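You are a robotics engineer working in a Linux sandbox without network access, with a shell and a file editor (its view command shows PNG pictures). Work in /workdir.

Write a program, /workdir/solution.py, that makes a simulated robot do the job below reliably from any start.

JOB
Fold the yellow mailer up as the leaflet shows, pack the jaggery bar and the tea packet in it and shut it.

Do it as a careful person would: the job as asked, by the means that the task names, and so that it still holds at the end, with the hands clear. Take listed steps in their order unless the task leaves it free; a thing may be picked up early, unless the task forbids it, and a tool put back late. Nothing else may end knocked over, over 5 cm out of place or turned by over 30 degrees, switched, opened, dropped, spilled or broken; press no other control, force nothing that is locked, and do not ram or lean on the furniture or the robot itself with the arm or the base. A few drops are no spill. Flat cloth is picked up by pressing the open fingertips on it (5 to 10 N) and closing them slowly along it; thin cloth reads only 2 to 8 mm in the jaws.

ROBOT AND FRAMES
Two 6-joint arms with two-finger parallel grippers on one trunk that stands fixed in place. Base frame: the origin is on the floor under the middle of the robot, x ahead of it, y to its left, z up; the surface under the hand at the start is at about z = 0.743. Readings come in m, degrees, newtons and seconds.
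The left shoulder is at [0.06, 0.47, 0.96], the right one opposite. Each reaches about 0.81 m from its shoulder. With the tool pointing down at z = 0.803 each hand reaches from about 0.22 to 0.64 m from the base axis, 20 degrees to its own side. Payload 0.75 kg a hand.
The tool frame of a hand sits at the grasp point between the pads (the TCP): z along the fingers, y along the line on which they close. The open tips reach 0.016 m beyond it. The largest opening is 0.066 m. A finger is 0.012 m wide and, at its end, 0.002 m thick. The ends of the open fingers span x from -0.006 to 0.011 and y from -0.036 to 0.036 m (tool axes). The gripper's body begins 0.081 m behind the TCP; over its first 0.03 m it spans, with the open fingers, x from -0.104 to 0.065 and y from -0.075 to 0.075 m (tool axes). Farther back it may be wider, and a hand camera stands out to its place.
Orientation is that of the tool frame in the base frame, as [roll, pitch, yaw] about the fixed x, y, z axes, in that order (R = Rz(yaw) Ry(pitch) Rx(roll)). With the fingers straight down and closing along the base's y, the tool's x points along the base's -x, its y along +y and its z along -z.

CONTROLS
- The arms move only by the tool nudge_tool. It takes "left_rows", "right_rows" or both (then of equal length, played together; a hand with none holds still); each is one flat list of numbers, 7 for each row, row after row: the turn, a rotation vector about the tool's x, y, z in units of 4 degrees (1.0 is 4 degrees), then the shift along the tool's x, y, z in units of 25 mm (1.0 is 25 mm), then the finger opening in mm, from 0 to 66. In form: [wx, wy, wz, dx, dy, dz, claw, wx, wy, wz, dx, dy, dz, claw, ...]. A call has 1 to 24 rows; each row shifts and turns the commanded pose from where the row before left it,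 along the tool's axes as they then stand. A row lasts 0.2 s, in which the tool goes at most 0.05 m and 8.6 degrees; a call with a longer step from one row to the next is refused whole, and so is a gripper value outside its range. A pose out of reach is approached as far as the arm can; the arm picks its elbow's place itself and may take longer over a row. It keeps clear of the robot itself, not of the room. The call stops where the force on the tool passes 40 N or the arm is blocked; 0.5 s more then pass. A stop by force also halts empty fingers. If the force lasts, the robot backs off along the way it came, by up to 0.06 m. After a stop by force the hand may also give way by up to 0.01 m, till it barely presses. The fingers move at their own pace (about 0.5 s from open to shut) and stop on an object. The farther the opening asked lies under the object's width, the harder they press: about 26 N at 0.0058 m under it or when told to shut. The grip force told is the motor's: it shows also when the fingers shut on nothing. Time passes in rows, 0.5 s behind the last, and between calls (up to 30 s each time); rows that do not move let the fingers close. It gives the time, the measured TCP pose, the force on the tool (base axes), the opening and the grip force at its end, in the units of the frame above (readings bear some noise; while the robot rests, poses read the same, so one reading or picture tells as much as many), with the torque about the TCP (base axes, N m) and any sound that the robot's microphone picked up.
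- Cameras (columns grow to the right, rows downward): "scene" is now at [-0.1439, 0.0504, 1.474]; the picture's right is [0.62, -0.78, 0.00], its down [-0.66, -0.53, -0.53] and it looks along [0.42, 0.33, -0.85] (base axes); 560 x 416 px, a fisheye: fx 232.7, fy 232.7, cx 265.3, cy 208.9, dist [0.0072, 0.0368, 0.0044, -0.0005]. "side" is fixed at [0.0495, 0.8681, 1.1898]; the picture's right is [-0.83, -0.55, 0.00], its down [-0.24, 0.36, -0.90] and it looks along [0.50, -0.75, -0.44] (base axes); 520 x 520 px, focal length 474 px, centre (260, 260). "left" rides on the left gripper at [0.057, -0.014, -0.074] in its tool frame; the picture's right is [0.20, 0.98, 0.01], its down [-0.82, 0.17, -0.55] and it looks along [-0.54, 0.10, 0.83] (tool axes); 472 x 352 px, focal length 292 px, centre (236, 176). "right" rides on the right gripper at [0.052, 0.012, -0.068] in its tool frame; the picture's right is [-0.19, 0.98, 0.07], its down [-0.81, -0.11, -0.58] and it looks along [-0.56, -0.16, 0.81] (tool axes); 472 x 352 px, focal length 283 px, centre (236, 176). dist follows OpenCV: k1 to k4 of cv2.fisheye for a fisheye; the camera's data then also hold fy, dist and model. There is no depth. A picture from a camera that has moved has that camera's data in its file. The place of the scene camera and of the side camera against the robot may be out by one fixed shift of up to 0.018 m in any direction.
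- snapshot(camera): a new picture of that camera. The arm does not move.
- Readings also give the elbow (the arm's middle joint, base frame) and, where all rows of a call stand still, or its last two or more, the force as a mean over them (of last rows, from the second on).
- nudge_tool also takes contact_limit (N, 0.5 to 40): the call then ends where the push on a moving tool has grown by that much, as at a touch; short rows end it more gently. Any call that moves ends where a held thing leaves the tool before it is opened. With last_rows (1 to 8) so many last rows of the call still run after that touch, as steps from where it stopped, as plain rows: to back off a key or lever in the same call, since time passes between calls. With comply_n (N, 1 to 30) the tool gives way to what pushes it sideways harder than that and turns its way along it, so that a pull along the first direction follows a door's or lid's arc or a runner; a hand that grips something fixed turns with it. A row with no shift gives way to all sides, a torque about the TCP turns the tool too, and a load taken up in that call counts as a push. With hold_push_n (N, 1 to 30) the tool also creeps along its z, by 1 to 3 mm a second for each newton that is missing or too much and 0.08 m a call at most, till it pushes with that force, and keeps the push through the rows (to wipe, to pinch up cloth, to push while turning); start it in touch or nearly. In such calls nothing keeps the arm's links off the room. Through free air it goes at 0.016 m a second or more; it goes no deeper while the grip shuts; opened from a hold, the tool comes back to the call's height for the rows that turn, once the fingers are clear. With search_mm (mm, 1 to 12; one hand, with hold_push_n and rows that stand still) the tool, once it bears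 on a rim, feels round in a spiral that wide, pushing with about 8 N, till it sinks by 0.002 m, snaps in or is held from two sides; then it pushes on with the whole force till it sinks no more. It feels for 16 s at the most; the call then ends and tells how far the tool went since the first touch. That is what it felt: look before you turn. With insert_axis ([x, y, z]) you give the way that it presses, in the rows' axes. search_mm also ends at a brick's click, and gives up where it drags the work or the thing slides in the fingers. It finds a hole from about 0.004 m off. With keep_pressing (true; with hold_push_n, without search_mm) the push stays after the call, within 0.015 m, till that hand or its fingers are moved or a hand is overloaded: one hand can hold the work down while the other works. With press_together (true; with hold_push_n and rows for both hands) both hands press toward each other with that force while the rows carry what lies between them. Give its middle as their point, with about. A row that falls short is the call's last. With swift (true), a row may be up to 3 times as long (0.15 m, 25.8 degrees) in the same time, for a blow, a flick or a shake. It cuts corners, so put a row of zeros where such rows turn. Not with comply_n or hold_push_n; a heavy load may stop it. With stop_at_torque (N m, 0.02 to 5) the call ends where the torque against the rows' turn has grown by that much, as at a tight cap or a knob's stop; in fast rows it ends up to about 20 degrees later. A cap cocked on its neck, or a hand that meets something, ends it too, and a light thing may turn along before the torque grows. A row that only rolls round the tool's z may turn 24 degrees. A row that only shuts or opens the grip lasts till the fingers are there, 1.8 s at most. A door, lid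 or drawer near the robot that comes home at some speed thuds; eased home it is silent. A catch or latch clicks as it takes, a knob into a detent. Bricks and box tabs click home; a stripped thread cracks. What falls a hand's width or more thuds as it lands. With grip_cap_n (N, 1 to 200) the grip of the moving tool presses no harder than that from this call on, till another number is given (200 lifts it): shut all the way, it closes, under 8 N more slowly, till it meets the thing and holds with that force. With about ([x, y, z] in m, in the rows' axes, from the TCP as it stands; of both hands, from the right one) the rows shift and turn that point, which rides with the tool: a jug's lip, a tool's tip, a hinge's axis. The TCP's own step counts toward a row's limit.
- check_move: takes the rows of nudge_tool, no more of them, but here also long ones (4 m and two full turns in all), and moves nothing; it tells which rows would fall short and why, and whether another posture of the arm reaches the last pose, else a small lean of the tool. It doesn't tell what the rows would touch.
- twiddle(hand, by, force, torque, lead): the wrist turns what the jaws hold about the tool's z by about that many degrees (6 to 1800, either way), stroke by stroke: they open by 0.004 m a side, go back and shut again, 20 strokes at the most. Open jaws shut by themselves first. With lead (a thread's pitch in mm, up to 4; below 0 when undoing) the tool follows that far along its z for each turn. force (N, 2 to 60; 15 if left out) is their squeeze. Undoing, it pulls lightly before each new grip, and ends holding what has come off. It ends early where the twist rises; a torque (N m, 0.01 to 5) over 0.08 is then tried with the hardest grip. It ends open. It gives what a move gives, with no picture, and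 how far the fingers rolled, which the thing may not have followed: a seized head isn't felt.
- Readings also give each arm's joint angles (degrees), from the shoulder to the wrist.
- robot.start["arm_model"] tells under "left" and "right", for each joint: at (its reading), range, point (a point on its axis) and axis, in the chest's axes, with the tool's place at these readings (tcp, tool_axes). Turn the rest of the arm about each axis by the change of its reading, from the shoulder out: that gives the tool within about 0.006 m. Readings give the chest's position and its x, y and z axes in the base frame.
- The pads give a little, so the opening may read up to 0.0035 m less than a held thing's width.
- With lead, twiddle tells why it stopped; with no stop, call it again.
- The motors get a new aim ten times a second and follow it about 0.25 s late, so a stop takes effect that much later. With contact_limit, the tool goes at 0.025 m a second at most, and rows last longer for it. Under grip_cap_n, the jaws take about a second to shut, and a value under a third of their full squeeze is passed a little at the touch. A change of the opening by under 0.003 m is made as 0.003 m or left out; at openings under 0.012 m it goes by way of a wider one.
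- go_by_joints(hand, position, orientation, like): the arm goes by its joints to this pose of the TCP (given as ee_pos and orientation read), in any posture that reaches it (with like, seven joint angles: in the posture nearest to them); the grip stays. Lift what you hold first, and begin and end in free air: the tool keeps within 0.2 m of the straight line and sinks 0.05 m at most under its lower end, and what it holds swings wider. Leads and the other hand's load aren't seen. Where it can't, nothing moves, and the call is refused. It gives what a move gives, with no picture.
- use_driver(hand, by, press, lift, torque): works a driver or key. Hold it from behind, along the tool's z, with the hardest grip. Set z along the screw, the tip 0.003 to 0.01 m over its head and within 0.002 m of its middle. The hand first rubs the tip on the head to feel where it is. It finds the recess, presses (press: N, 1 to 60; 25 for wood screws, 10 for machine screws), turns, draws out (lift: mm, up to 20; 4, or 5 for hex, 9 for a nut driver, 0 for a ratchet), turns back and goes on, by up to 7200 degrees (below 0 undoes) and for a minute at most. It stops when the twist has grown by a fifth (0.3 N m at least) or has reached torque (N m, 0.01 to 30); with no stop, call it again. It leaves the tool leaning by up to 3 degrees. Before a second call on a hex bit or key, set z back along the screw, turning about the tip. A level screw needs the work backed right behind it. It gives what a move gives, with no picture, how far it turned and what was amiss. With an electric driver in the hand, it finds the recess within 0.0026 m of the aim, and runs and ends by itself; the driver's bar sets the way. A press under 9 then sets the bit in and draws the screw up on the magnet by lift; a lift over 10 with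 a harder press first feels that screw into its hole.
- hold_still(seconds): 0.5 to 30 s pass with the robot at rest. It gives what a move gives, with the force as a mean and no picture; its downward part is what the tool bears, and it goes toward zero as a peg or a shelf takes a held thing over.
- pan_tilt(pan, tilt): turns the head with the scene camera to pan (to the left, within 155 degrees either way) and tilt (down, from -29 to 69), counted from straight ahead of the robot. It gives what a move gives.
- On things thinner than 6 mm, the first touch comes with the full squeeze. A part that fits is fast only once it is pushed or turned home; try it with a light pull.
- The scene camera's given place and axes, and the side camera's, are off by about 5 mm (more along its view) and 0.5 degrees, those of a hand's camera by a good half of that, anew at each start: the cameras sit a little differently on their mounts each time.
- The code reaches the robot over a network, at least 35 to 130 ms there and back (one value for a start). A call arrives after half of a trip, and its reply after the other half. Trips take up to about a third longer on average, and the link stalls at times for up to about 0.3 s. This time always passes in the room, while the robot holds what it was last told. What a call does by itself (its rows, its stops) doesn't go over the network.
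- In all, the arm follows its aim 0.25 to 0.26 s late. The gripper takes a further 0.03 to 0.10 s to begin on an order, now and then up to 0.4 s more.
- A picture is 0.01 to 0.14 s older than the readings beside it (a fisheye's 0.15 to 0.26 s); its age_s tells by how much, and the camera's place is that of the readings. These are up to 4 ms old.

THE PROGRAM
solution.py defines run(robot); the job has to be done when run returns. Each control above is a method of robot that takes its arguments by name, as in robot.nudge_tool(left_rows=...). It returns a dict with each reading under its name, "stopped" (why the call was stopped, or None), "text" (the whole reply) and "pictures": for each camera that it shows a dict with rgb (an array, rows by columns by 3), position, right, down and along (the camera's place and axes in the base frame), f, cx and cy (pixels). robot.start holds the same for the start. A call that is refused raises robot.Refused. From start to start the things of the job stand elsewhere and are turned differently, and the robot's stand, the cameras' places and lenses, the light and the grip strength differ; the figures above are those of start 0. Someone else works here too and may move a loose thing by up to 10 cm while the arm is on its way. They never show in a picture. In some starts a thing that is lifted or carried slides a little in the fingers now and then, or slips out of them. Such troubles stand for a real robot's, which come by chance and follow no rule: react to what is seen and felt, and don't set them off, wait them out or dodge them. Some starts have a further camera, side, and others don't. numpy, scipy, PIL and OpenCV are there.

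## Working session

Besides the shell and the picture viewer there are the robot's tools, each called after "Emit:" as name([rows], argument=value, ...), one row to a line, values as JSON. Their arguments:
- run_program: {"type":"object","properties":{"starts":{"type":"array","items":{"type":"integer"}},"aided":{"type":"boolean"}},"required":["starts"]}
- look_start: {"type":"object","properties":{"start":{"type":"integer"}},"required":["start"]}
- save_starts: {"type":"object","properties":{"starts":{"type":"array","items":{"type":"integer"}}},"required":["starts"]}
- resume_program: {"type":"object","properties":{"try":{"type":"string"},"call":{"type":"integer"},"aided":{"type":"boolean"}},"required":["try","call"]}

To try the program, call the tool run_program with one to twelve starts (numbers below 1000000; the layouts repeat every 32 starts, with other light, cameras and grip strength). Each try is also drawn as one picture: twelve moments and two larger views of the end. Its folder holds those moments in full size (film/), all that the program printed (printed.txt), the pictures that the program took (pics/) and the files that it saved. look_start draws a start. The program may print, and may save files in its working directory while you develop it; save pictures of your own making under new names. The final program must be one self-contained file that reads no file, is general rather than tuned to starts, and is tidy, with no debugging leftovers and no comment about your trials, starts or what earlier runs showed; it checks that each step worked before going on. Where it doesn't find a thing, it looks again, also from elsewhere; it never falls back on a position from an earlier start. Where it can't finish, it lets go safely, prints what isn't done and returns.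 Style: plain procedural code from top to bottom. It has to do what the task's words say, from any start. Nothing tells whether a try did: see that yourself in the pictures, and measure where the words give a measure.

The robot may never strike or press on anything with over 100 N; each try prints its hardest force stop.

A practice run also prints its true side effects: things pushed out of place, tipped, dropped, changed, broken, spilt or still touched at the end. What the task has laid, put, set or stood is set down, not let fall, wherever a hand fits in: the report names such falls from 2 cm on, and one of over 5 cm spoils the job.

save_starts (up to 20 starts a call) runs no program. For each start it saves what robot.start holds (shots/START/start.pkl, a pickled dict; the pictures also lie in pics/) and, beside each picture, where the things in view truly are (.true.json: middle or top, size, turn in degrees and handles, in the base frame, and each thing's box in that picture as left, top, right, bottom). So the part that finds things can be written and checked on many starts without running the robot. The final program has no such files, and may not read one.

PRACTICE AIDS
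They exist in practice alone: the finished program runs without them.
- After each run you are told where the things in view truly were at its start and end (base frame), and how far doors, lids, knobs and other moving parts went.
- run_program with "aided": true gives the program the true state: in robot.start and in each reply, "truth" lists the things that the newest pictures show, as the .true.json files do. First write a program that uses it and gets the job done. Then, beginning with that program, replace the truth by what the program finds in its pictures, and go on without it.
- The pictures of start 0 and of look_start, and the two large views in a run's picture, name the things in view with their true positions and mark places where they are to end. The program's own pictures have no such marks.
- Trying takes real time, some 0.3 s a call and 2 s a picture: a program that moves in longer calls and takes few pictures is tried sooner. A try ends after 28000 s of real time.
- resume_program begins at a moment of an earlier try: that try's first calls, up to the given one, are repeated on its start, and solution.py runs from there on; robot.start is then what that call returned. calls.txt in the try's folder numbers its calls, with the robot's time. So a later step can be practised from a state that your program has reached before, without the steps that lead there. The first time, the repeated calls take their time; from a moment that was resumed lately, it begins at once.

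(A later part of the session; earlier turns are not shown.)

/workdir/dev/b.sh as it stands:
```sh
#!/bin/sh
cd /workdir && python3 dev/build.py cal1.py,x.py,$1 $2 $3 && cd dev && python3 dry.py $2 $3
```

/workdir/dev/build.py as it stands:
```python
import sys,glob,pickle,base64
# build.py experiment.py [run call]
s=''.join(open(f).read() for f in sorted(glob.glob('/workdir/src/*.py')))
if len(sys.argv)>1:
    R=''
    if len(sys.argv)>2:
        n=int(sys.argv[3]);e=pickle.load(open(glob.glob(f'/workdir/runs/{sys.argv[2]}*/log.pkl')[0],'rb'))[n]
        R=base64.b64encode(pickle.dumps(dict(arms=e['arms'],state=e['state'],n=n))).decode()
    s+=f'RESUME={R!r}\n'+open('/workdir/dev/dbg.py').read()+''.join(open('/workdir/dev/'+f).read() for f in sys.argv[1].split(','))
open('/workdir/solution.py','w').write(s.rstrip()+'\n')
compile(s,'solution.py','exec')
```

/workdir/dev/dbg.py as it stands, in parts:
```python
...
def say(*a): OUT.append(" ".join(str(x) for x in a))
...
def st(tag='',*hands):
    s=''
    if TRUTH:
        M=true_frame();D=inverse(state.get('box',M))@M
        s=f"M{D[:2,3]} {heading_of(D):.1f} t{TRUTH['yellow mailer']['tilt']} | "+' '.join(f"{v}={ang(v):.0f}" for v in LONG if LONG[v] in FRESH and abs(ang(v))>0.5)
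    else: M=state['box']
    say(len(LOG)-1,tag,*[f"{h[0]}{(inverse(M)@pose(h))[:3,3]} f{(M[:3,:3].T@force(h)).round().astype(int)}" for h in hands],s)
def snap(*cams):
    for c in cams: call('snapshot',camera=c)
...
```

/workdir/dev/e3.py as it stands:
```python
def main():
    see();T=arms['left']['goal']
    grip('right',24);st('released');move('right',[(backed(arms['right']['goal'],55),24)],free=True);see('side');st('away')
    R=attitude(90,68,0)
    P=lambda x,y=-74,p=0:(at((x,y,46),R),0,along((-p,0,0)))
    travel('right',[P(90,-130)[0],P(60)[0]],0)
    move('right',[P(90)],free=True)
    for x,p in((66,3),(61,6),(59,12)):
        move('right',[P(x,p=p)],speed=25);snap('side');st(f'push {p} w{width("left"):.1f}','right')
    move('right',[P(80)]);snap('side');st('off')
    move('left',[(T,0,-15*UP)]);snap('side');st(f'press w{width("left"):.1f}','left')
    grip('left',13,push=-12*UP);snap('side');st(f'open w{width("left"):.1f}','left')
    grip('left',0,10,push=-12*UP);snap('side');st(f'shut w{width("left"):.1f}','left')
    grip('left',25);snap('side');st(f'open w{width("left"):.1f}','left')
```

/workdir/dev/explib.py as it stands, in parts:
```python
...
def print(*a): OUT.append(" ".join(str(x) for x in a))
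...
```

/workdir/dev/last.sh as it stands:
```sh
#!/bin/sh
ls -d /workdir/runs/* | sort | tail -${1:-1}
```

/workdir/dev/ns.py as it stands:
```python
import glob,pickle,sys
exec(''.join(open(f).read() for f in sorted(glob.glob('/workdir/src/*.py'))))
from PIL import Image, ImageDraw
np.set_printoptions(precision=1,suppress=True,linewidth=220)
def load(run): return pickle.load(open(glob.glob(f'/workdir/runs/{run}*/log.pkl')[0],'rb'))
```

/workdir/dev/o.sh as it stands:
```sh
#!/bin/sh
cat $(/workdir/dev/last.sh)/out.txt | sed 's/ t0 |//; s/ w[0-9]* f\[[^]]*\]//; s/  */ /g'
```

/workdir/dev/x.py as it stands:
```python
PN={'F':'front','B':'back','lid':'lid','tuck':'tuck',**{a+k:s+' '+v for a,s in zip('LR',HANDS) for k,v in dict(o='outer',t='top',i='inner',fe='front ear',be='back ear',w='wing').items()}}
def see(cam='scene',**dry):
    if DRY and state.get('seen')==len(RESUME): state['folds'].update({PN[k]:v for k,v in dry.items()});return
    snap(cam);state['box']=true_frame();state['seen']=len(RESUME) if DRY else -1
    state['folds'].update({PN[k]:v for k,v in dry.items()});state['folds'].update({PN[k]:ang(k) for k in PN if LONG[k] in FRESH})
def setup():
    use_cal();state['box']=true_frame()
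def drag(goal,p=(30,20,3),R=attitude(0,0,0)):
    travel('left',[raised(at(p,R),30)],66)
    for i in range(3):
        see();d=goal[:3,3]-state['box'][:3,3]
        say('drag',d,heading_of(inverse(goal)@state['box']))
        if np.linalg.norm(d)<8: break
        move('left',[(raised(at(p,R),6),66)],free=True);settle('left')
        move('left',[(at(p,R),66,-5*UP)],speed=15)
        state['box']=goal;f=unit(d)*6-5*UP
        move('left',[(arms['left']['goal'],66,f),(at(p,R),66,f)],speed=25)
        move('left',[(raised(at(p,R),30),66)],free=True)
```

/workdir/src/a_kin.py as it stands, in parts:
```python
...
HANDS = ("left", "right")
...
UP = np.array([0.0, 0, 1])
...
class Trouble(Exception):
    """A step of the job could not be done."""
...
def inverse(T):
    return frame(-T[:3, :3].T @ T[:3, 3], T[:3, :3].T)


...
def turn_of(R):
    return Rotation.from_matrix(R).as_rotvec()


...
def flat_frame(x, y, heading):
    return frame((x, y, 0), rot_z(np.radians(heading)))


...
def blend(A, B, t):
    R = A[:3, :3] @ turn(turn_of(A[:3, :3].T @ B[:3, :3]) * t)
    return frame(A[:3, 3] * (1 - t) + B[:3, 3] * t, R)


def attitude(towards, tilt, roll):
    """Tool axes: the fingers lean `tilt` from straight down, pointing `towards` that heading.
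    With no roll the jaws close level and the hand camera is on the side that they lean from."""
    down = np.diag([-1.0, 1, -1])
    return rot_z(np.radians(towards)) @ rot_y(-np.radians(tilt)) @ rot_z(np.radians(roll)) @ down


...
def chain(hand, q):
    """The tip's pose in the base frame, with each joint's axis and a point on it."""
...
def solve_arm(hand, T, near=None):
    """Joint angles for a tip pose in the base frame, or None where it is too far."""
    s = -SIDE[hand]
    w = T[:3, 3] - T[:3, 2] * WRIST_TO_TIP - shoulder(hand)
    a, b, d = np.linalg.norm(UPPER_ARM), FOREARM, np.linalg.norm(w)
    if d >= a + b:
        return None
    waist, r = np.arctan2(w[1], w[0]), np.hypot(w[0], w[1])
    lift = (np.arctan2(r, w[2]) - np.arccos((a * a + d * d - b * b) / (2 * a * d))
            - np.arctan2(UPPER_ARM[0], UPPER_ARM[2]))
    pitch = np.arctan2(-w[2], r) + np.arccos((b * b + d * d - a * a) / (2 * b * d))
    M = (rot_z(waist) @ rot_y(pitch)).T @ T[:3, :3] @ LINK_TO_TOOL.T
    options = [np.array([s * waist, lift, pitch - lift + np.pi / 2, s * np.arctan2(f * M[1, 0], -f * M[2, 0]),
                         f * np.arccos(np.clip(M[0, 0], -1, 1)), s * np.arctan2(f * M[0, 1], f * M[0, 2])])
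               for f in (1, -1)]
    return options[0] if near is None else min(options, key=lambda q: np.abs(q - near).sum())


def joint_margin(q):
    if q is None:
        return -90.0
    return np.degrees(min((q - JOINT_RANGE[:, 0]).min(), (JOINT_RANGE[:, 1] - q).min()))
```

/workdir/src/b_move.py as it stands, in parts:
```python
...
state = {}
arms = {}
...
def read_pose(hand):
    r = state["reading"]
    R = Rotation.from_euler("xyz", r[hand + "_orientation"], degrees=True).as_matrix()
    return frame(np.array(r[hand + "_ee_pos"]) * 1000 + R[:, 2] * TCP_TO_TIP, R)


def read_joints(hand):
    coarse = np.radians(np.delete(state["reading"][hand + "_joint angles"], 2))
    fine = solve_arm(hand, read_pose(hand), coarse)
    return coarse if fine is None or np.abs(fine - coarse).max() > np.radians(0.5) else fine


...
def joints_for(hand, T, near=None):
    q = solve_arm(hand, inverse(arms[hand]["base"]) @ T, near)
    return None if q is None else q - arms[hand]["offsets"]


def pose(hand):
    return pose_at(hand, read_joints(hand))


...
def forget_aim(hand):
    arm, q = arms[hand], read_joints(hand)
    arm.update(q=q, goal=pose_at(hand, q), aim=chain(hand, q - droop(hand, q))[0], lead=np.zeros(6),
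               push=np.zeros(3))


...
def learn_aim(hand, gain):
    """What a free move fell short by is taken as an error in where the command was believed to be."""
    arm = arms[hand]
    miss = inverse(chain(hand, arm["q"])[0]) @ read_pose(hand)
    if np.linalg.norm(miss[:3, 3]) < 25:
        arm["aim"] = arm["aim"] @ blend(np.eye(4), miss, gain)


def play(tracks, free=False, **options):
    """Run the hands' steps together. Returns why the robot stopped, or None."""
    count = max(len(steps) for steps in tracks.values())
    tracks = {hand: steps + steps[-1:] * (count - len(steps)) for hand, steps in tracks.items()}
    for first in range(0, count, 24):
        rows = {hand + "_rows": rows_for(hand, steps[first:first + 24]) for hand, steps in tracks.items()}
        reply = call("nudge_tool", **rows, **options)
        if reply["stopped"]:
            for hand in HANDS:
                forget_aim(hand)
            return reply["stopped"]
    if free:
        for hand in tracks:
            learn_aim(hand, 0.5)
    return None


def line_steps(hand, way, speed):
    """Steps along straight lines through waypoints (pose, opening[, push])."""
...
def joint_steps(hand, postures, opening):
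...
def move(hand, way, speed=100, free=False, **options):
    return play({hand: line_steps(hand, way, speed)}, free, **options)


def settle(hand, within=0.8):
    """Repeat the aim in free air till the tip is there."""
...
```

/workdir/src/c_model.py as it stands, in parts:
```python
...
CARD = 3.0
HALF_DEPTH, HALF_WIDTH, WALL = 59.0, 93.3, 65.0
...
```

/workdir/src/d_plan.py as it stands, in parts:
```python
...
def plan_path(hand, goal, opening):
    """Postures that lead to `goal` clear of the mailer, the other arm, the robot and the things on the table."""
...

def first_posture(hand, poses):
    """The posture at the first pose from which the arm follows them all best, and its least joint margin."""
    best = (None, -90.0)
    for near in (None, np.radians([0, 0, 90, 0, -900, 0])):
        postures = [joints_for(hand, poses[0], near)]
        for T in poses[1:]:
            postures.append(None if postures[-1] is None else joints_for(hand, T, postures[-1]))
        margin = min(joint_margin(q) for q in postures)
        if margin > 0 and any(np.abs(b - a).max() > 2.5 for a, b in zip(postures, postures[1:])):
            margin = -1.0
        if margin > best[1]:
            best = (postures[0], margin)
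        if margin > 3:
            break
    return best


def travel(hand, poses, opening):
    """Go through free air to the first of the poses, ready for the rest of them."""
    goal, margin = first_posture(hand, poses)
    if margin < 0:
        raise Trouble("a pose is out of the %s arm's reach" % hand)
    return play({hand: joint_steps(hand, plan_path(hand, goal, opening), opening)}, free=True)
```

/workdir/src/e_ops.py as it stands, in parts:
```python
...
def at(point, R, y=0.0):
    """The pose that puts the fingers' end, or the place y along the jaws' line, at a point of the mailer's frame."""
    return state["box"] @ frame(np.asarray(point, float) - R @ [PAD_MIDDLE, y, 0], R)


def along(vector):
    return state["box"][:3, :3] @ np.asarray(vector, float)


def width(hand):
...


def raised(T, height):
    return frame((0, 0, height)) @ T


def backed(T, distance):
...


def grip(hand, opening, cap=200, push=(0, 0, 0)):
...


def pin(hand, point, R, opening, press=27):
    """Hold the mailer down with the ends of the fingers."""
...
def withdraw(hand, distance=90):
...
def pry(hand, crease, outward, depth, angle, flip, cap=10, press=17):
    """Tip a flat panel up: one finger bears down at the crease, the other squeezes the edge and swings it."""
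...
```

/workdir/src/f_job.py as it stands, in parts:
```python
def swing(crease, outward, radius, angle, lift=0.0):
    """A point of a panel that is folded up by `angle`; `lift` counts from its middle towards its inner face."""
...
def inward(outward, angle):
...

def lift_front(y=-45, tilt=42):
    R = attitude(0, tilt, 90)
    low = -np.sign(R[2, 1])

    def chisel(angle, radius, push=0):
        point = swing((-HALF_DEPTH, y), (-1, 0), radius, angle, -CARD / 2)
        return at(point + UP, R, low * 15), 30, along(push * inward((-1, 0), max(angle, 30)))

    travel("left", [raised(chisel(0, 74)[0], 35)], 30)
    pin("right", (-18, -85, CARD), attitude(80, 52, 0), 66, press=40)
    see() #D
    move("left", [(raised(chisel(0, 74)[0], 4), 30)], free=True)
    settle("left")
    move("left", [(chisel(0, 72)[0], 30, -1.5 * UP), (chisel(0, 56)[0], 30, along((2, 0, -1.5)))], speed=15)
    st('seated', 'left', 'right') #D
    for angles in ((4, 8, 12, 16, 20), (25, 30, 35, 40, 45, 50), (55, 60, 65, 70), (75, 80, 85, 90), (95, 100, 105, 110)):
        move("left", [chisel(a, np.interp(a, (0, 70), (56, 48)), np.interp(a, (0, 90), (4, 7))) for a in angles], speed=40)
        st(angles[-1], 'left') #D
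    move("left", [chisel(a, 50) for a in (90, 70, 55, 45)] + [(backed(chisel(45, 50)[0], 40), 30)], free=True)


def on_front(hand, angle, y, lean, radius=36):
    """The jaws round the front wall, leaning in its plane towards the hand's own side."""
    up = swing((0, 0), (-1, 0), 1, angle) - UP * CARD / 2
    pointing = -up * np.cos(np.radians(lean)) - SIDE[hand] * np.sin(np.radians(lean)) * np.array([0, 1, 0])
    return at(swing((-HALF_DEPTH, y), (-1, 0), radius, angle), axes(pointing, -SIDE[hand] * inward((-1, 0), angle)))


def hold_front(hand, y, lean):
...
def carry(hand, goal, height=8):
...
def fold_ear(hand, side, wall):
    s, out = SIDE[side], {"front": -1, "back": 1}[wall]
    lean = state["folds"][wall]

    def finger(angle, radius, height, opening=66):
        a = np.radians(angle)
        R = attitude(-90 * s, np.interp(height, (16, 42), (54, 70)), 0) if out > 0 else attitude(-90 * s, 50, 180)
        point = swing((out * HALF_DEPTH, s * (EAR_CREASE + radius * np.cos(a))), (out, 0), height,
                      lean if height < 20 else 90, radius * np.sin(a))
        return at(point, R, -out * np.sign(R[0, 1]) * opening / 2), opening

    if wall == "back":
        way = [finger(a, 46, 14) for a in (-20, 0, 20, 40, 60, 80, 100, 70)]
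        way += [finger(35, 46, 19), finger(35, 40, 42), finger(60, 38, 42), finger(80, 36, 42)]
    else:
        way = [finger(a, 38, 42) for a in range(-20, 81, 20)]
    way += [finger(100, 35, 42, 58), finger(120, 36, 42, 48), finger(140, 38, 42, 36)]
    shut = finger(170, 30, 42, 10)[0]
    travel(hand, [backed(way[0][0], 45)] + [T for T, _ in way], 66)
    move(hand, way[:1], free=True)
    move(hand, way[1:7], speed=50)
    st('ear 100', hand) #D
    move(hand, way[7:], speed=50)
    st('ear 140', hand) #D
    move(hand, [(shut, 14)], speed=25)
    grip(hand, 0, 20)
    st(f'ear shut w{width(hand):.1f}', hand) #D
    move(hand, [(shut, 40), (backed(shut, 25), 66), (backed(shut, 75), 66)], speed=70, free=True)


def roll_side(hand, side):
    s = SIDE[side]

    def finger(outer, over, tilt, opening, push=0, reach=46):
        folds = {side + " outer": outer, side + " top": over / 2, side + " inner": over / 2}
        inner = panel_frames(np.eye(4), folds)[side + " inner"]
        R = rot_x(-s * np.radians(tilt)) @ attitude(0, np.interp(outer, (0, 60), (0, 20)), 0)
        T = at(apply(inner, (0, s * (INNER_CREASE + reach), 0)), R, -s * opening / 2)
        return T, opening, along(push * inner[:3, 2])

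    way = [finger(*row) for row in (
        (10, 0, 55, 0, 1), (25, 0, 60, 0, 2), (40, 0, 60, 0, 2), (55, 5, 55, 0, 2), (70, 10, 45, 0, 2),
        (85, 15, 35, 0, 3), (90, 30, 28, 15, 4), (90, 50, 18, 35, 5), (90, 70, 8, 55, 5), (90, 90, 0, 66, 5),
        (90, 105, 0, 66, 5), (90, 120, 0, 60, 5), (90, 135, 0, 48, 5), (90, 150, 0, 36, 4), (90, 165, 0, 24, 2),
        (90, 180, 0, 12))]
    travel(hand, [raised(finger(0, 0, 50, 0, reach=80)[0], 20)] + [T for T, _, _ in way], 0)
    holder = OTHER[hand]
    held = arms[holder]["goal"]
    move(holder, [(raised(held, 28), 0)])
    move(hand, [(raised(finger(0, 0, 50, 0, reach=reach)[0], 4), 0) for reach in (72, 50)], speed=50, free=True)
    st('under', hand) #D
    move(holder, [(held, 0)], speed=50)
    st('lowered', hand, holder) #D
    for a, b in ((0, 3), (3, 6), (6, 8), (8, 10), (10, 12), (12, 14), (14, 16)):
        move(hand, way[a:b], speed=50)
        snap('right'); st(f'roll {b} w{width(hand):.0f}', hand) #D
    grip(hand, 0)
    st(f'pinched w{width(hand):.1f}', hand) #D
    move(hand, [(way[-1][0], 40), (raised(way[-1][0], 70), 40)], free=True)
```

```bash
cd /workdir; python3 - <<'EOF'
p='src/d_plan.py';s=open(p).read()
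s=s.replace('''    return play({hand: joint_steps(hand, plan_path(hand, goal, opening), opening)}, free=True)
''','''    for _ in range(2):
        if not play({hand: joint_steps(hand, plan_path(hand, goal, opening), opening)}, free=True):
            return
    raise Trouble("the %s arm was stopped on its way" % hand)
''')
open(p,'w').write(s)
EOF
sed -i "s/backed(arms\['right'\]\['goal'\],55),24/raised(backed(arms['right']['goal'],50),25),24/" dev/e3.py; dev/b.sh e3.py 038 175 | tail -1
```

```text
dry time 19
```

Emit:
resume_program(try="038_start1", call=175, aided=true)

```text
start 1: the program ran to its end; ended at 335 s after 23 calls; force stops 0; side effects: tea mailer left side is still touched; tea mailer left inner is still touched; picture: runs/042_start1/film.png
truly, at the start (base frame, m): yellow mailer middle [0.332, -0.007, 0.744], turned -81.0 degrees; jaggery bar middle [0.347, -0.326, 0.756], turned -119.0 degrees; yellow mailer inside top [0.336, -0.007, 0.745], turned -81.0 degrees; tea packet middle [0.431, -0.342, 0.757], turned 80.0 degrees; yellow mailer back wall middle [0.423, 0.007, 0.744], turned to -0.0 degrees (shut 90.0, open 0.0); parcel tray middle [0.389, -0.334, 0.749], turned -100.0 degrees; yellow mailer left outer wall middle [0.313, 0.117, 0.744], turned to -0.0 degrees (shut 90.0, open 0.0); yellow mailer left back ear middle [0.404, 0.121, 0.744], turned to 0.0 degrees (shut 90.0, open 0.0); yellow mailer right inner wall middle [0.362, -0.202, 0.744], turned to 0.0 degrees (shut 90.0, open 0.0); yellow mailer front wall middle [0.242, -0.021, 0.744], turned to 0.0 degrees (shut 90.0, open 0.0); yellow mailer left wall top middle [0.308, 0.153, 0.744], turned to 0.0 degrees (shut 90.0, open 0.0); yellow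 mailer right wall top middle [0.357, -0.167, 0.744], turned to 0.0 degrees (shut 90.0, open 0.0); yellow mailer left front ear middle [0.226, 0.094, 0.744], turned to -0.0 degrees (shut 90.0, open 0.0); yellow mailer lid middle [0.512, 0.02, 0.744], turned to -0.0 degrees (shut 90.0, open 0.0); yellow mailer right back ear middle [0.439, -0.109, 0.744], turned to 0.0 degrees (shut 90.0, open 0.0); yellow mailer right outer wall middle [0.351, -0.132, 0.744], turned to -0.0 degrees (shut 90.0, open 0.0)
truly, at the end (base frame, m): yellow mailer middle [0.398, 0.185, 0.744], turned -92.0 degrees; jaggery bar middle [0.347, -0.326, 0.756], turned -119.0 degrees; yellow mailer inside top [0.402, 0.185, 0.746], turned -92.0 degrees; tea packet middle [0.431, -0.342, 0.757], turned 80.0 degrees; yellow mailer left inner wall middle [0.401, 0.265, 0.782], turned to 109.8 degrees (shut 90.0, open 0.0); yellow mailer left outer wall middle [0.401, 0.279, 0.777], turned to 89.5 degrees (shut 90.0, open 0.0); yellow mailer left front ear middle [0.363, 0.276, 0.779], turned to 89.4 degrees (shut 90.0, open 0.0); yellow mailer right back ear middle [0.455, 0.067, 0.775], turned to 2.9 degrees (shut 90.0, open 0.0); yellow mailer left wall top middle [0.401, 0.276, 0.811], turned to 55.6 degrees (shut 90.0, open 0.0); yellow mailer right lid wing middle [0.467, 0.076, 0.866], turned to -0.4 degrees (shut 90.0, open 0.0); yellow mailer front wall middle [0.334, 0.187, 0.776], turned to 81.3 degrees (shut 90.0, open 0.0); yellow mailer back wall middle [0.46, 0.183, 0.777], turned to 84.1 degrees (shut 90.0, open 0.0); yellow mailer right outer wall middle [0.394, 0.059, 0.744], turned to 0.2 degrees (shut 90.0, open 0.0); yellow mailer lid middle [0.471, 0.182, 0.866], turned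 to -1.2 degrees (shut 90.0, open 0.0); yellow mailer right wall top middle [0.393, 0.023, 0.744], turned to 0.1 degrees (shut 90.0, open 0.0); yellow mailer left lid wing middle [0.471, 0.288, 0.867], turned to 7.6 degrees (shut 90.0, open 0.0)
truly, parts that move: yellow mailer back wall turns from 90 (shut) to 0 (open) degrees: -0 at the start, -0 to 90.7 on the way, 84.1 at the end; yellow mailer left outer wall turns from 90 (shut) to 0 (open) degrees: -0 at the start, -0 to 90.4 on the way, 89.5 at the end; yellow mailer left back ear turns from 90 (shut) to 0 (open) degrees: 0 at the start, 0 to 0 on the way, 0 at the end; yellow mailer right inner wall turns from 90 (shut) to 0 (open) degrees: 0 at the start, 0 to 0.2 on the way, 0.2 at the end; yellow mailer front wall turns from 90 (shut) to 0 (open) degrees: 0 at the start, 0 to 86.8 on the way, 81.3 at the end; yellow mailer left wall top turns from 90 (shut) to 0 (open) degrees: 0 at the start, 0 to 62.7 on the way, 55.6 at the end; yellow mailer right wall top turns from 90 (shut) to 0 (open) degrees: 0 at the start, 0 to 0.1 on the way, 0.1 at the end; yellow mailer left front ear turns from 90 (shut) to 0 (open) degrees: -0 at the start, -0 to 90 on the way, 89.4 at the end
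```

```bash
cd /workdir; dev/o.sh | sed 's/ Lfe.*//'
```

```text
177 released M[-0.2 -0. ] -0.2 F=87 B=81 Lo=90 Lt=59 Li=121
179 away M[0. 0.] -0.0 F=87 B=82 Lo=90 Lt=60 Li=120
184 push 3 w8.7 r[ 79.6 -70.1 42.1] f[ 9 3 -4] M[-6.8 0.4] -4.6 F=86 B=82 Lo=90 Lt=61 Li=119
186 push 6 w9.0 r[ 78.2 -69.4 41.6] f[11 0 -4] M[-10. 0.9] -6.4 F=86 B=82 Lo=90 Lt=61 Li=119
188 push 12 w10.2 r[ 67.4 -61.1 42.1] f[ 9 -2 -2] M[-16.6 4.5] -10.5 t1 | F=82 B=91 lid=-5 Lo=90 Lt=63 Li=117
190 off M[-3.8 1.8] -2.1 t2 | F=82 B=90 lid=-4 Lo=90 Lt=62 Li=117
192 press w8.4 l[ 1.3 90.7 21.9] f[ 5 -2 16] M[-4.6 2.4] -1.8 t1 | F=82 B=90 lid=-4 Lo=90 Lt=62 Li=117
194 open w14.4 l[-5.1 88. 10.2] f[ 1 -1 2] M[-5.9 11.8] -1.4 F=82 B=88 lid=-2 Lo=90 Lt=59 Li=116
196 shut w8.7 l[-5.3 90.3 10.1] f[ 0 -1 1] M[-4.9 9.6] -0.8 F=82 B=88 lid=-2 Lo=90 Lt=60 Li=119
198 open w24.9 l[-5.2 83. 10.8] f[-2 1 0] M[-4.9 16.4] -1.6 F=81 B=84 lid=-1 Lo=90 Lt=56 Li=110
```

```bash
cd /workdir; python3 - <<'EOF'
p='src/f_job.py';s=open(p).read()
a=s.index('def lift_front');b=s.index('def on_front')
s=s[:a]+'''def lift_front(y=-45):
    def chisel(angle, radius, push=0, opening=24):
        R = attitude(0, 90 - max(angle, 48), 90)
        point = swing((-HALF_DEPTH, y), (-1, 0), radius, angle, -CARD / 2)
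        return (at(point + UP, R, -np.sign(R[0, 1]) * max(opening, CARD) / 2), opening,
                along(push * inward((-1, 0), max(angle, 30))))

    travel("left", [raised(chisel(0, 74)[0], 35)], 24)
    pin("right", (-5, -80, CARD), attitude(80, 52, 0), 66, press=36)
    see() #D
    move("left", [(raised(chisel(0, 74)[0], 4), 24)], free=True)
    settle("left")
    move("left", [(chisel(0, 72)[0], 24, -1.5 * UP), (chisel(0, 56)[0], 24, along((2, 0, -1.5)))], speed=15)
    move("left", [chisel(a, np.interp(a, (0, 50), (56, 52)), 4) for a in (4, 8, 12, 16, 20, 25, 30, 35, 40, 45, 50)],
         speed=40)
    st('lifted', 'left') #D
    move("left", [chisel(45, 44, 2), chisel(42, 34, 1), chisel(46, 34, 2, 8)], speed=30)
    grip("left", 0)
    st(f'pinched w{width("left"):.1f}', 'left') #D
    withdraw("right", 100)
    move("left", [(chisel(a, 34, 0, 0)[0], 0, -3 * UP) for a in range(50, 111, 10)])
    st('rolled', 'left') #D
    move("left", [chisel(a, 34, 0, 0) for a in range(100, 59, -10)])


def let_go(hand, distance=60, opening=24):
    grip(hand, opening)
    move(hand, [(raised(backed(arms[hand]["goal"], distance), 10), opening)], free=True)


'''+s[b:]
s=s.replace("snap('right'); st(f'roll","snap('side'); st(f'roll")
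open(p,'w').write(s)
EOF
cat > dev/e3.py <<'EOF'
def main():
    state['folds']={'back':85};state['obstacles']=[]
    drag(flat_frame(465,170,0),(-20,0,3),attitude(-60,12,0));see();st('dragged')
    pry('left',(-59,0),(-1,0),56,30,1,cap=14,press=22);see();st('pried')
    lift_front();see(F=60)
    carry('left',flat_frame(400,170,0));let_go('left');travel('left',[at((-40,200,100),attitude(-90,40,90))],66)
    see(F=55);st('front')
    hold_front('right',-38,48);see(F=90);st('held','right')
    fold_ear('left','left','front');see(Lfe=95);st('fe')
    fold_ear('left','left','back');see(Lbe=95);st('be')
    if state['folds']['left back ear']<70: return
    roll_side('left','left');see();st('rolled');snap('side')
EOF
dev/b.sh e3.py 035 65 | cut -c1-200 | grep -v fold_ear
```

```text
pry:574 l wrist:tuck -1
pry:577/grip:534 l wrist:tuck -1
pry:579 l wrist:tuck -1
lift_front:638 l dummy:platform 28
lift_front:651 l jump -347; joint(465, 170, 0) 1; rail:lid 3
lift_front:653 l joint(465, 170, 0) 1; jump -347
run:785 main:829 carry:680 move:292 line_steps:272 Trouble("a pose is out of the left arm's reach")
dry time 68
```

```bash
cd /workdir; sed -i 's/R = attitude(0, 90 - max(angle, 48), 90)/R = attitude(0, 90 - max(angle, 48), -90)/; s/for a in range(50, 111, 10)/for a in range(55, 106, 10)/' src/f_job.py; sed -i 's/56,30,1,cap/56,20,1,cap/' dev/e3.py;  dev/b.sh e3.py 035 65 | cut -c1-200 | grep -v fold_ear
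```

```text
lift_front:651 l dummy:other fp 15
lift_front:653 l dummy:other fp 16
carry:680 l fp:front 3; fm:front -1; rail:platform 35
let_go:657/grip:534 l rail:platform 35
let_go:658 l rail:platform 34
hold_front:671 r sing(400, 170, 0) 1; rail:platform 17
hold_front:673 r rail:platform 21; sing(400, 170, 0) 13
hold_front:674/grip:534 r fp:front -1; fp:Rfront ear -1; fm:front -1; fm:Rfront ear -1; sing(400, 170, 0) 14
hold_front:675 r fp:front -1; fp:Rfront ear -1; fm:front -1; fm:Rfront ear -1; sing(400, 170, 0) 7; joint(400, 170, 0) 2; jump -36
roll_side:729 l fp:Lwing 2; fm:Lwing 3
roll_side:732 r fp:front -1; fp:Rfront ear 0; fm:front -1; fm:Rfront ear 0
roll_side:735 r fp:front -1; fm:front -1; fp:Rfront ear -1; fm:Rfront ear -1
roll_side:738 l dummy:tuck 7; dummy:Lwing 2; dummy:lid 7; fm:Lfront ear -1; fm:Lback ear 2
roll_side:740/grip:534 l fp:Lfront ear 2; fm:Lfront ear -1; fm:Lback ear 2; dummy:lid 7; dummy:tuck 7; dummy:Lwing 2
roll_side:742 l dummy:lid 7; dummy:tuck 7; dummy:Lwing 2
dry time 141
```

```bash
cd /workdir; sed -i 's/np.interp(outer, (0, 60), (0, 20))/np.interp(outer, (0, 60), (0, 24))/; s/withdraw("right", 100)/withdraw("right", 130)/' src/f_job.py; sed -i 's/flat_frame(400,170,0)/flat_frame(415,160,0)/; s/-38,48/-38,38/' dev/e3.py;  dev/b.sh e3.py 035 65 | cut -c1-200 | grep -v fold_ear
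```

```text
carry:680 l fp:front 3; fm:front -1
hold_front:671 r sing(415, 160, 0) 2; rail:platform 30
hold_front:673 r rail:platform 31; sing(415, 160, 0) 11
hold_front:674/grip:534 r fp:front -1; fp:Rfront ear -0; fm:front -1; fm:Rfront ear -0; sing(415, 160, 0) 11
hold_front:675 r fp:front -1; fp:Rfront ear -0; fm:front -1; fm:Rfront ear -1; sing(415, 160, 0) 11; jump -163; joint(415, 160, 0) 4
roll_side:729 l fp:Lwing 2; fm:Lwing 3
roll_side:732 r fp:front -1; fm:front -1
roll_side:735 r fp:front -1; fm:front -1; fp:Rfront ear -0; fm:Rfront ear -0
roll_side:738 l sing(415, 160, 0) 12; fm:Lfront ear -1; fm:Lback ear 3
roll_side:740/grip:534 l fp:Lfront ear 2; fm:Lfront ear -1; fm:Lback ear 3
dry time 141
```

```bash
cd /workdir/dev; cat > /tmp/t.py <<'EOF'
from ns import *
np.set_printoptions(precision=1,suppress=True,linewidth=200)
L=load('037')
for i in range(121,130):
    e=L[i];arms.update(e['arms']);state['reading']=e
    D=inverse(arms['right']['goal'])@pose('right')
    print(i,e['time'],np.delete(e['right_joint angles'],2),np.degrees(e['arms']['right']['q']),D[:3,3],np.degrees(turn_of(D[:3,:3])))
EOF
python3 - < /tmp/t.py
```

```text
121 228.8 [ 69.5  40.1  81.8  90.3 -15.9  51.4] [ 69.7  40.5  81.7  89.4 -16.3  52.3] [ 1.6  2.1 -1.8] [0.1 0.2 0.1]
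122 230.2 [ 69.9  48.1  81.7  63.1 -17.9  80. ] [ 69.7  48.7  81.6  61.5 -18.   81.3] [ 3.1  1.9 -2.7] [-0.1 -0.1  0.2]
123 231.1 [ 69.7  48.4  81.6  61.7 -18.   81. ] [ 69.7  48.7  81.6  61.5 -18.   81.3] [ 2.1  1.9 -1. ] [-0.2  0.1 -0. ]
124 231.9 [ 69.7  48.6  81.6  61.2 -18.   81.5] [ 69.7  48.7  81.6  61.5 -18.   81.3] [ 1.3  0.7 -0.5] [-0.1  0.1 -0. ]
125 233.5 [ 66.3  54.9  77.8  47.8 -17.3  93.3] [ 66.3  54.8  77.8  47.7 -17.   93.2] [-0.3  0.1  0.1] [-0.2 -0.   0.2]
126 234.8 [ 66.1  54.9  77.7  47.4 -16.8  93.4] [ 66.3  54.8  77.8  47.7 -17.   93.2] [-0.8  0.1  0.5] [ 0.1 -0.  -0.1]
127 237.6 [ 55.1  56.1  65.   49.6  21.4 112.5] [ 54.7  56.7  64.3  51.   22.9 112.5] [ 1.   1.3 -1.1] [-1.4 -0.2 -1.5]Traceback (most recent call last):
  File "<stdin>", line 6, in <module>
  File "<string>", line 192, in pose
  File "<string>", line 177, in read_joints
KeyError: 'right_joint angles'
```

```bash
cd /workdir; python3 - <<'EOF'
p='src/b_move.py';s=open(p).read()
s=s.replace('''    miss = inverse(chain(hand, arm["q"])[0]) @ read_pose(hand)
''','''    miss = inverse(arm["goal"]) @ pose(hand)
''')
s=s.replace('''    if free:
        for hand in tracks:
            learn_aim(hand, 0.5)
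''','''    for hand in tracks:
        arm = arms[hand]
        arm["q"] = joints_for(hand, arm["goal"], read_joints(hand))
        if free:
            learn_aim(hand, 0.5)
''')
open(p,'w').write(s)
p='src/a_kin.py';s=open(p).read()
s=s.replace('''    return options[0] if near is None else''','''    if options[0][4] < np.radians(15):
        options = [q for q in options if max(abs(q[3]), abs(q[5])) < np.radians(160)] or options
    return options[0] if near is None else''')
open(p,'w').write(s)
EOF
sed -i 's/-38,38/-38,48/' dev/e3.py;  dev/b.sh e3.py 035 65 | cut -c1-200 | grep -v fold_ear | head -5
```

```text
carry:684 l fp:front 3; fm:front -1
hold_front:675 r sing(415, 160, 0) 1; rail:platform 31
hold_front:677 r sing(415, 160, 0) -14
hold_front:678/grip:538 r fp:front -1; fp:Rfront ear -1; fm:front -1; fm:Rfront ear -1; sing(415, 160, 0) -14
hold_front:679 r fp:front -1; fp:Rfront ear -1; fm:front -1; fm:Rfront ear -1; sing(415, 160, 0) -14; jump -29
```

Emit:
resume_program(try="035_start1", call=65, aided=true)

```text
start 1: the program ran to its end; ended at 269 s after 80 calls; force stops 0; side effects: tea mailer front is still touched; picture: runs/043_start1/film.png
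truly, at the start (base frame, m): yellow mailer middle [0.332, -0.007, 0.744], turned -81.0 degrees; jaggery bar middle [0.347, -0.326, 0.756], turned -119.0 degrees; yellow mailer inside top [0.336, -0.007, 0.745], turned -81.0 degrees; tea packet middle [0.431, -0.342, 0.757], turned 80.0 degrees; yellow mailer back wall middle [0.423, 0.007, 0.744], turned to -0.0 degrees (shut 90.0, open 0.0); parcel tray middle [0.389, -0.334, 0.749], turned -100.0 degrees; yellow mailer left outer wall middle [0.313, 0.117, 0.744], turned to -0.0 degrees (shut 90.0, open 0.0); yellow mailer left back ear middle [0.404, 0.121, 0.744], turned to 0.0 degrees (shut 90.0, open 0.0); yellow mailer right inner wall middle [0.362, -0.202, 0.744], turned to 0.0 degrees (shut 90.0, open 0.0); yellow mailer front wall middle [0.242, -0.021, 0.744], turned to 0.0 degrees (shut 90.0, open 0.0); yellow mailer left wall top middle [0.308, 0.153, 0.744], turned to 0.0 degrees (shut 90.0, open 0.0); yellow mailer right wall top middle [0.357, -0.167, 0.744], turned to 0.0 degrees (shut 90.0, open 0.0); yellow mailer left front ear middle [0.226, 0.094, 0.744], turned to -0.0 degrees (shut 90.0, open 0.0); yellow mailer lid middle [0.512, 0.02, 0.744], turned to -0.0 degrees (shut 90.0, open 0.0); yellow mailer right back ear middle [0.439, -0.109, 0.744], turned to 0.0 degrees (shut 90.0, open 0.0); yellow mailer right outer wall middle [0.351, -0.132, 0.744], turned to -0.0 degrees (shut 90.0, open 0.0)
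truly, at the end (base frame, m): yellow mailer middle [0.425, 0.15, 0.744], turned -94.0 degrees; jaggery bar middle [0.347, -0.326, 0.756], turned -119.0 degrees; yellow mailer inside top [0.429, 0.15, 0.746], turned -94.0 degrees; tea packet middle [0.431, -0.342, 0.757], turned 80.0 degrees; yellow mailer left back ear middle [0.498, 0.261, 0.775], turned to -10.9 degrees (shut 90.0, open 0.0); yellow mailer front wall middle [0.351, 0.155, 0.773], turned to 63.4 degrees (shut 90.0, open 0.0); yellow mailer left lid wing middle [0.491, 0.252, 0.867], turned to 10.7 degrees (shut 90.0, open 0.0); yellow mailer right front ear middle [0.344, 0.039, 0.773], turned to 0.7 degrees (shut 90.0, open 0.0); yellow mailer left outer wall middle [0.434, 0.276, 0.744], turned to 0.2 degrees (shut 90.0, open 0.0); yellow mailer left inner wall middle [0.439, 0.347, 0.744], turned to 0.0 degrees (shut 90.0, open 0.0); yellow mailer right outer wall middle [0.415, 0.024, 0.745], turned to 0.1 degrees (shut 90.0, open 0.0); yellow mailer right wall top middle [0.413, -0.011, 0.745], turned to -0.2 degrees (shut 90.0, open 0.0); yellow mailer left front ear middle [0.361, 0.271, 0.772], turned to 1.3 degrees (shut 90.0, open 0.0); yellow mailer back wall middle [0.485, 0.146, 0.777], turned to 88.2 degrees (shut 90.0, open 0.0); yellow mailer lid middle [0.487, 0.146, 0.867], turned to -0.1 degrees (shut 90.0, open 0.0); yellow mailer right back ear middle [0.484, 0.03, 0.775], turned to -17.3 degrees (shut 90.0, open 0.0)
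truly, parts that move: yellow mailer back wall turns from 90 (shut) to 0 (open) degrees: -0 at the start, -0 to 149.6 on the way, 88.2 at the end; yellow mailer left outer wall turns from 90 (shut) to 0 (open) degrees: -0 at the start, -0 to 0.3 on the way, 0.2 at the end; yellow mailer left back ear turns from 90 (shut) to 0 (open) degrees: 0 at the start, -29.8 to 0 on the way, -10.9 at the end; yellow mailer right inner wall turns from 90 (shut) to 0 (open) degrees: 0 at the start, 0 to 0.6 on the way, 0.2 at the end; yellow mailer front wall turns from 90 (shut) to 0 (open) degrees: 0 at the start, 0 to 102.7 on the way, 63.4 at the end; yellow mailer left wall top turns from 90 (shut) to 0 (open) degrees: 0 at the start, 0 to 0 on the way, 0 at the end; yellow mailer right wall top turns from 90 (shut) to 0 (open) degrees: 0 at the start, -0.6 to 0 on the way, -0.2 at the end; yellow mailer left front ear turns from 90 (shut) to 0 (open) degrees: -0 at the start, -0 to 1.4 on the way, 1.3 at the end
```

```bash
cd /workdir; dev/o.sh | sed 's/ Rfe.*//'
```

```text
drag [75. 11. 0.] 0.0
drag [7.8 4.4 0. ] 1.5637444853606586
drag [-4. 0. 0.] 1.1399975718015039
82 dragged M[0. 0.] 0.0 B=84 lid=1 Lbe=-15
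90 nudged l[-82.7 3.9 3.8] f[-3 2 2] M[5. 0.5] -0.5 B=84 lid=1 Lbe=-15
93 pry w60.9 l[-84.3 4.4 0.5] f[ 1 -3 19] M[5. 0.7] -0.5 B=84 lid=1 Lbe=-15
94 pried w59.4 l[-81.9 4.1 12.4] f[-12 8 24] M[5. 0.7] -0.5 F=24 B=84 lid=1 Lbe=-15
97 pried M[0. 0.] 0.0 F=6 B=84 lid=1
110 lifted l[-85. -44.6 48.2] f[-4 3 -5] M[ 0.6 -0.4] -0.1 F=50 B=84 lid=1 Lbe=-14
112 pinched w2.1 l[-82.9 -47.1 27.4] f[-2 0 1] M[ 1.8 -0.8] -0.8 F=48 B=84 lid=1 Lbe=-14
114 rolled l[-51.9 -47.7 36.2] f[-6 4 3] M[ 2.6 -1.4] -1.3 F=103 B=84 lid=1 Lbe=-14
121 front M[0. 0.] 0.0 lid=1 Lbe=-14
128 held r[-74.6 -40.4 33.1] f[0 1 1] M[0. 0.] -0.0 F=64 B=82 Lbe=-14
131 ear 100 l[-58.6 88.1 40.8] f[-4 1 2] M[ 3.2 -2.6] -0.8 F=64 B=82 Lfe=1 Lbe=-14
132 ear 140 l[-69.1 67.7 39.9] f[-6 3 2] M[10.1 -8.7] -3.5 F=64 B=82 Lfe=1 Lbe=-14
134 ear shut w9.0 l[-80.8 67.1 42.2] f[1 1 5] M[ 14.8 -15.4] -7.1 F=65 B=82 Lfe=1 Lbe=-14
136 fe M[0. 0.] -0.0 F=64 B=82 Lbe=-14
140 ear 100 l[48.4 80.2 24.8] f[-3 0 1] M[ 0.9 -1.3] -1.0 F=63 B=83 Lbe=-15
141 ear 140 l[52.1 59.4 46.1] f[-3 1 1] M[ 0.3 -0.8] -0.5 F=63 B=83 Lbe=-12
143 ear shut w2.1 l[59.8 57. 46.6] f[ 2 -1 0] M[-0.7 0.7] 0.4 F=63 B=88 Lbe=-9
145 be M[0. 0.] -0.0 F=63 B=88 Lfe=1 Lbe=-11
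```

```bash
cd /workdir/dev; sed -i "s/'037'/'043'/; s/range(121,130)/range(122,128)/" /tmp/t.py; python3 - < /tmp/t.py; python3 -c "
from ns import *
print(load('043')[127]['text'][-600:])"
```

```text
122 228.3 [70.8 34.7 91.2 69.8 -7.2 70.9] [70.8 34.4 91.3 69.3 -7.4 71.2] [-2.4 -2.3  2. ] [ 0.3 -0.3  0.2]
123 229.9 [ 70.8  42.5  91.8  25.1 -13.4 116. ] [ 70.9  42.9  91.6  25.8 -13.4 115.2] [ 2.   1.7 -1.7] [-0.1  0.3  0.3]
124 230.7 [ 70.8  42.8  91.7  24.9 -13.7 115.9] [ 70.9  42.9  91.6  25.8 -13.4 115.2] [ 0.3  0.6 -0.1] [-0.2  0.2 -0. ]
125 232.3 [ 67.7  49.5  87.5  11.5 -15.  127.6] [ 67.7  49.7  87.3  10.5 -15.  128.5] [ 0.7  0.3 -1.3] [-0.2 -0.2  0.1]
126 233.7 [ 67.6  49.7  87.2  10.6 -14.9 128.3] [ 67.7  49.7  87.3  10.5 -15.  128.5] [0.4 1.2 0.3] [-0.1  0.  -0.1]
127 235.4 [ 65.2  48.9  84.6 -31.   -7.5 175. ] [57.3 53.  72.1 60.9 26.  97.4] [ -1.8 -14.5   1.1] [-17.6  -0.6 -18.9]
ht_orientation: [144.3, -42.1, 117.0]
right_ft_force: [0.0, 0.6, 0.6]
right_torque: [0.36, -0.1, 0.18]
right_width: 0.0021
right_finger_force: 24.1
right_joint angles: [65.2, 48.9, 0.0, 84.6, -31.0, -7.5, 175.0]
right_elbow: [0.171, -0.2289, 1.112]
right hand out of reach, approached as far as the arm can: row 5 (row 5: joint 6 at its end (1 is at the shoulder); short by 0.005 m and 3.0 degrees)
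right joints allow a turn about the tool's z of: [0.0, -350.0]
chest position: [0.0001, -0.0001, 0.96]
chest axes: [[1.0, 0.0, 0.0001], [0.0, 1.0, 0.0], [-0.0001, 0.0, 1.0]]
head pan, tilt: [8.7, 68.8]
```

```bash
cd /workdir
python3 - <<'EOF'
p='src/a_kin.py';s=open(p).read()
a=s.index('    if options[0][4] <');b=s.index('    return options[0] if near')
s=s[:a]+s[b:]
open(p,'w').write(s)
p='src/b_move.py';s=open(p).read()
s=s.replace('''        if reply["stopped"]:
            for hand in HANDS:
                forget_aim(hand)
            return reply["stopped"]
''','''        if reply["stopped"] or "out of reach" in reply["text"]:
            for hand in HANDS if reply["stopped"] else tracks:
                forget_aim(hand)
            return reply["stopped"] or "out of reach"
''')
open(p,'w').write(s)
p='dev/dbg.py';s=open(p).read()
s=s.replace("    return r\ndef ang","    if 'out of reach' in r['text']: say(r['text'][r['text'].index('out of reach')-11:][:200]);raise RuntimeError('reach')\n    return r\ndef ang")
open(p,'w').write(s)
p='src/d_plan.py';s=open(p).read()
a=s.index('def first_posture');b=s.index('def travel')
s=s[:a]+'''def follow(hand, poses):
    """The postures in which the arm follows the poses best, and their least margin to a joint's end."""
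    dense = poses[:1]
    for A, B in zip(poses, poses[1:]):
        count = int(np.linalg.norm(A[:3, :3] - B[:3, :3]) / 0.25 + np.linalg.norm(A[:3, 3] - B[:3, 3]) / 60) + 1
        dense += [blend(A, B, i / count) for i in range(1, count)] + [B]
    best = ([], -90.0)
    for near in (None, np.radians([0, 0, 90, 0, -900, 0])):
        postures, margin = [], 90.0
        for T in dense:
            near = joints_for(hand, T, near)
            margin = min(margin, joint_margin(near))
            if near is None:
                return best
            if postures:
                margin = min(margin, (50 - np.degrees(np.abs(near - postures[-1]).max())) / 2)
            postures.append(near)
        if margin > best[1]:
            best = (postures, margin)
        if margin > 8:
            break
    return best


'''+s[b:]
s=s.replace("goal, margin = first_posture(hand, poses)","postures, margin = follow(hand, poses)").replace("plan_path(hand, goal, opening), opening)}, free","plan_path(hand, postures[0], opening), opening)}, free")
open(p,'w').write(s)
p='src/f_job.py';s=open(p).read()
s=s.replace("for a in (-20, 0, 20, 40, 60, 80, 100, 70)","for a in (start, 0, 20, 40, 60, 80, 100, 70)").replace("for a in range(-20, 81, 20)","for a in (start, 0, 20, 40, 60, 80)").replace('''    lean = state["folds"][wall]
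''','''    lean, start = state["folds"][wall], min(state["folds"].get("%s %s ear" % (side, wall), 0), 0) - 25
''')
open(p,'w').write(s)
EOF
grep -n "near is None else" src/a_kin.py
cat > dev/e3.py <<'EOF'
def main():
    see(F=60,Lbe=-15)
    carry('left',flat_frame(415,160,18));let_go('left');travel('left',[at((-40,200,100),attitude(-90,40,90))],66)
    see(F=58);st('front')
    hold_front('right',-38,44);see(F=90);st('held','right')
    carry('right',flat_frame(400,165,0));see();st('carried')
    fold_ear('left','left','front');see(Lfe=95);st('fe')
    fold_ear('left','left','back');see(Lbe=95);st('be')
    if state['folds']['left back ear']<70: return
    roll_side('left','left');see();st('rolled');snap('side')
EOF
dev/b.sh e3.py 043 115 | cut -c1-200 | grep -v fold_ear
```

```text
135:    return options[0] if near is None else min(options, key=lambda q: np.abs(q - near).sum())
carry:689 l fp:front 1; fm:front -1
hold_front:683/grip:543 r fp:front -1; fp:Rfront ear -1; fm:front -1; fm:Rfront ear -0
hold_front:684 r fp:front -1; fp:Rfront ear -1; fm:front -1; fm:Rfront ear -1
carry:689 r fp:front -1; fp:Rfront ear -1; fm:front -1; fm:Rfront ear -0
roll_side:738 l fp:Lwing 2
roll_side:741 r fp:front -1; fp:Rfront ear 3; fm:front -1; fm:Rfront ear 3
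roll_side:744 r fp:front -1; fm:front -1; fp:Rfront ear -1; fm:Rfront ear -0
roll_side:747 l sing(400, 165, 0) 11; fm:Lfront ear -1
roll_side:749/grip:543 l fp:Lfront ear 2; fm:Lfront ear -1
dry time 81
```

Emit:
resume_program(try="043_start1", call=115, aided=true)

```text
start 1: the program ran to its end; ended at 296 s after 53 calls; force stops 0; side effects: tea mailer front is still touched; picture: runs/044_start1/film.png
truly, at the start (base frame, m): yellow mailer middle [0.332, -0.007, 0.744], turned -81.0 degrees; jaggery bar middle [0.347, -0.326, 0.756], turned -119.0 degrees; yellow mailer inside top [0.336, -0.007, 0.745], turned -81.0 degrees; tea packet middle [0.431, -0.342, 0.757], turned 80.0 degrees; yellow mailer back wall middle [0.423, 0.007, 0.744], turned to -0.0 degrees (shut 90.0, open 0.0); parcel tray middle [0.389, -0.334, 0.749], turned -100.0 degrees; yellow mailer left outer wall middle [0.313, 0.117, 0.744], turned to -0.0 degrees (shut 90.0, open 0.0); yellow mailer left back ear middle [0.404, 0.121, 0.744], turned to 0.0 degrees (shut 90.0, open 0.0); yellow mailer right inner wall middle [0.362, -0.202, 0.744], turned to 0.0 degrees (shut 90.0, open 0.0); yellow mailer front wall middle [0.242, -0.021, 0.744], turned to 0.0 degrees (shut 90.0, open 0.0); yellow mailer left wall top middle [0.308, 0.153, 0.744], turned to 0.0 degrees (shut 90.0, open 0.0); yellow mailer right wall top middle [0.357, -0.167, 0.744], turned to 0.0 degrees (shut 90.0, open 0.0); yellow mailer left front ear middle [0.226, 0.094, 0.744], turned to -0.0 degrees (shut 90.0, open 0.0); yellow mailer lid middle [0.512, 0.02, 0.744], turned to -0.0 degrees (shut 90.0, open 0.0); yellow mailer right back ear middle [0.439, -0.109, 0.744], turned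 to 0.0 degrees (shut 90.0, open 0.0); yellow mailer right outer wall middle [0.351, -0.132, 0.744], turned to -0.0 degrees (shut 90.0, open 0.0)
truly, at the end (base frame, m): yellow mailer middle [0.399, 0.167, 0.744], turned -90.0 degrees; jaggery bar middle [0.347, -0.326, 0.756], turned -119.0 degrees; yellow mailer inside top [0.403, 0.167, 0.745], turned -90.0 degrees; tea packet middle [0.431, -0.342, 0.757], turned 80.0 degrees; yellow mailer left inner wall middle [0.399, 0.271, 0.814], turned to 57.9 degrees (shut 90.0, open 0.0); yellow mailer front wall middle [0.339, 0.167, 0.776], turned to 88.6 degrees (shut 90.0, open 0.0); yellow mailer right front ear middle [0.339, 0.05, 0.775], turned to 0.7 degrees (shut 90.0, open 0.0); yellow mailer left wall top middle [0.399, 0.301, 0.797], turned to 48.0 degrees (shut 90.0, open 0.0); yellow mailer left lid wing middle [0.466, 0.272, 0.867], turned to 10.7 degrees (shut 90.0, open 0.0); yellow mailer left front ear middle [0.365, 0.257, 0.776], turned to 89.4 degrees (shut 90.0, open 0.0); yellow mailer left outer wall middle [0.399, 0.281, 0.769], turned to 50.1 degrees (shut 90.0, open 0.0); yellow mailer right outer wall middle [0.399, 0.041, 0.744], turned to 0.4 degrees (shut 90.0, open 0.0); yellow mailer lid middle [0.47, 0.167, 0.866], turned to -0.2 degrees (shut 90.0, open 0.0); yellow mailer back wall middle [0.461, 0.167, 0.776], turned to 84.2 degrees (shut 90.0, open 0.0); yellow mailer right wall top middle [0.399, 0.005, 0.744], turned to -0.2 degrees (shut 90.0, open 0.0); yellow mailer right back ear middle [0.469, 0.052, 0.774], turned to -17.3 degrees (shut 90.0, open 0.0)
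truly, parts that move: yellow mailer back wall turns from 90 (shut) to 0 (open) degrees: -0 at the start, -0 to 89.2 on the way, 84.2 at the end; yellow mailer left outer wall turns from 90 (shut) to 0 (open) degrees: -0 at the start, -0 to 90.4 on the way, 50.1 at the end; yellow mailer left back ear turns from 90 (shut) to 0 (open) degrees: 0 at the start, -14.6 to 172 on the way, 86.9 at the end; yellow mailer right inner wall turns from 90 (shut) to 0 (open) degrees: 0 at the start, 0 to 0.2 on the way, 0.2 at the end; yellow mailer front wall turns from 90 (shut) to 0 (open) degrees: 0 at the start, 0 to 102.7 on the way, 88.6 at the end; yellow mailer left wall top turns from 90 (shut) to 0 (open) degrees: 0 at the start, -0.1 to 90.9 on the way, 48 at the end; yellow mailer right wall top turns from 90 (shut) to 0 (open) degrees: 0 at the start, -0.2 to 0 on the way, -0.2 at the end; yellow mailer left front ear turns from 90 (shut) to 0 (open) degrees: -0 at the start, -0 to 172 on the way, 89.4 at the end
```

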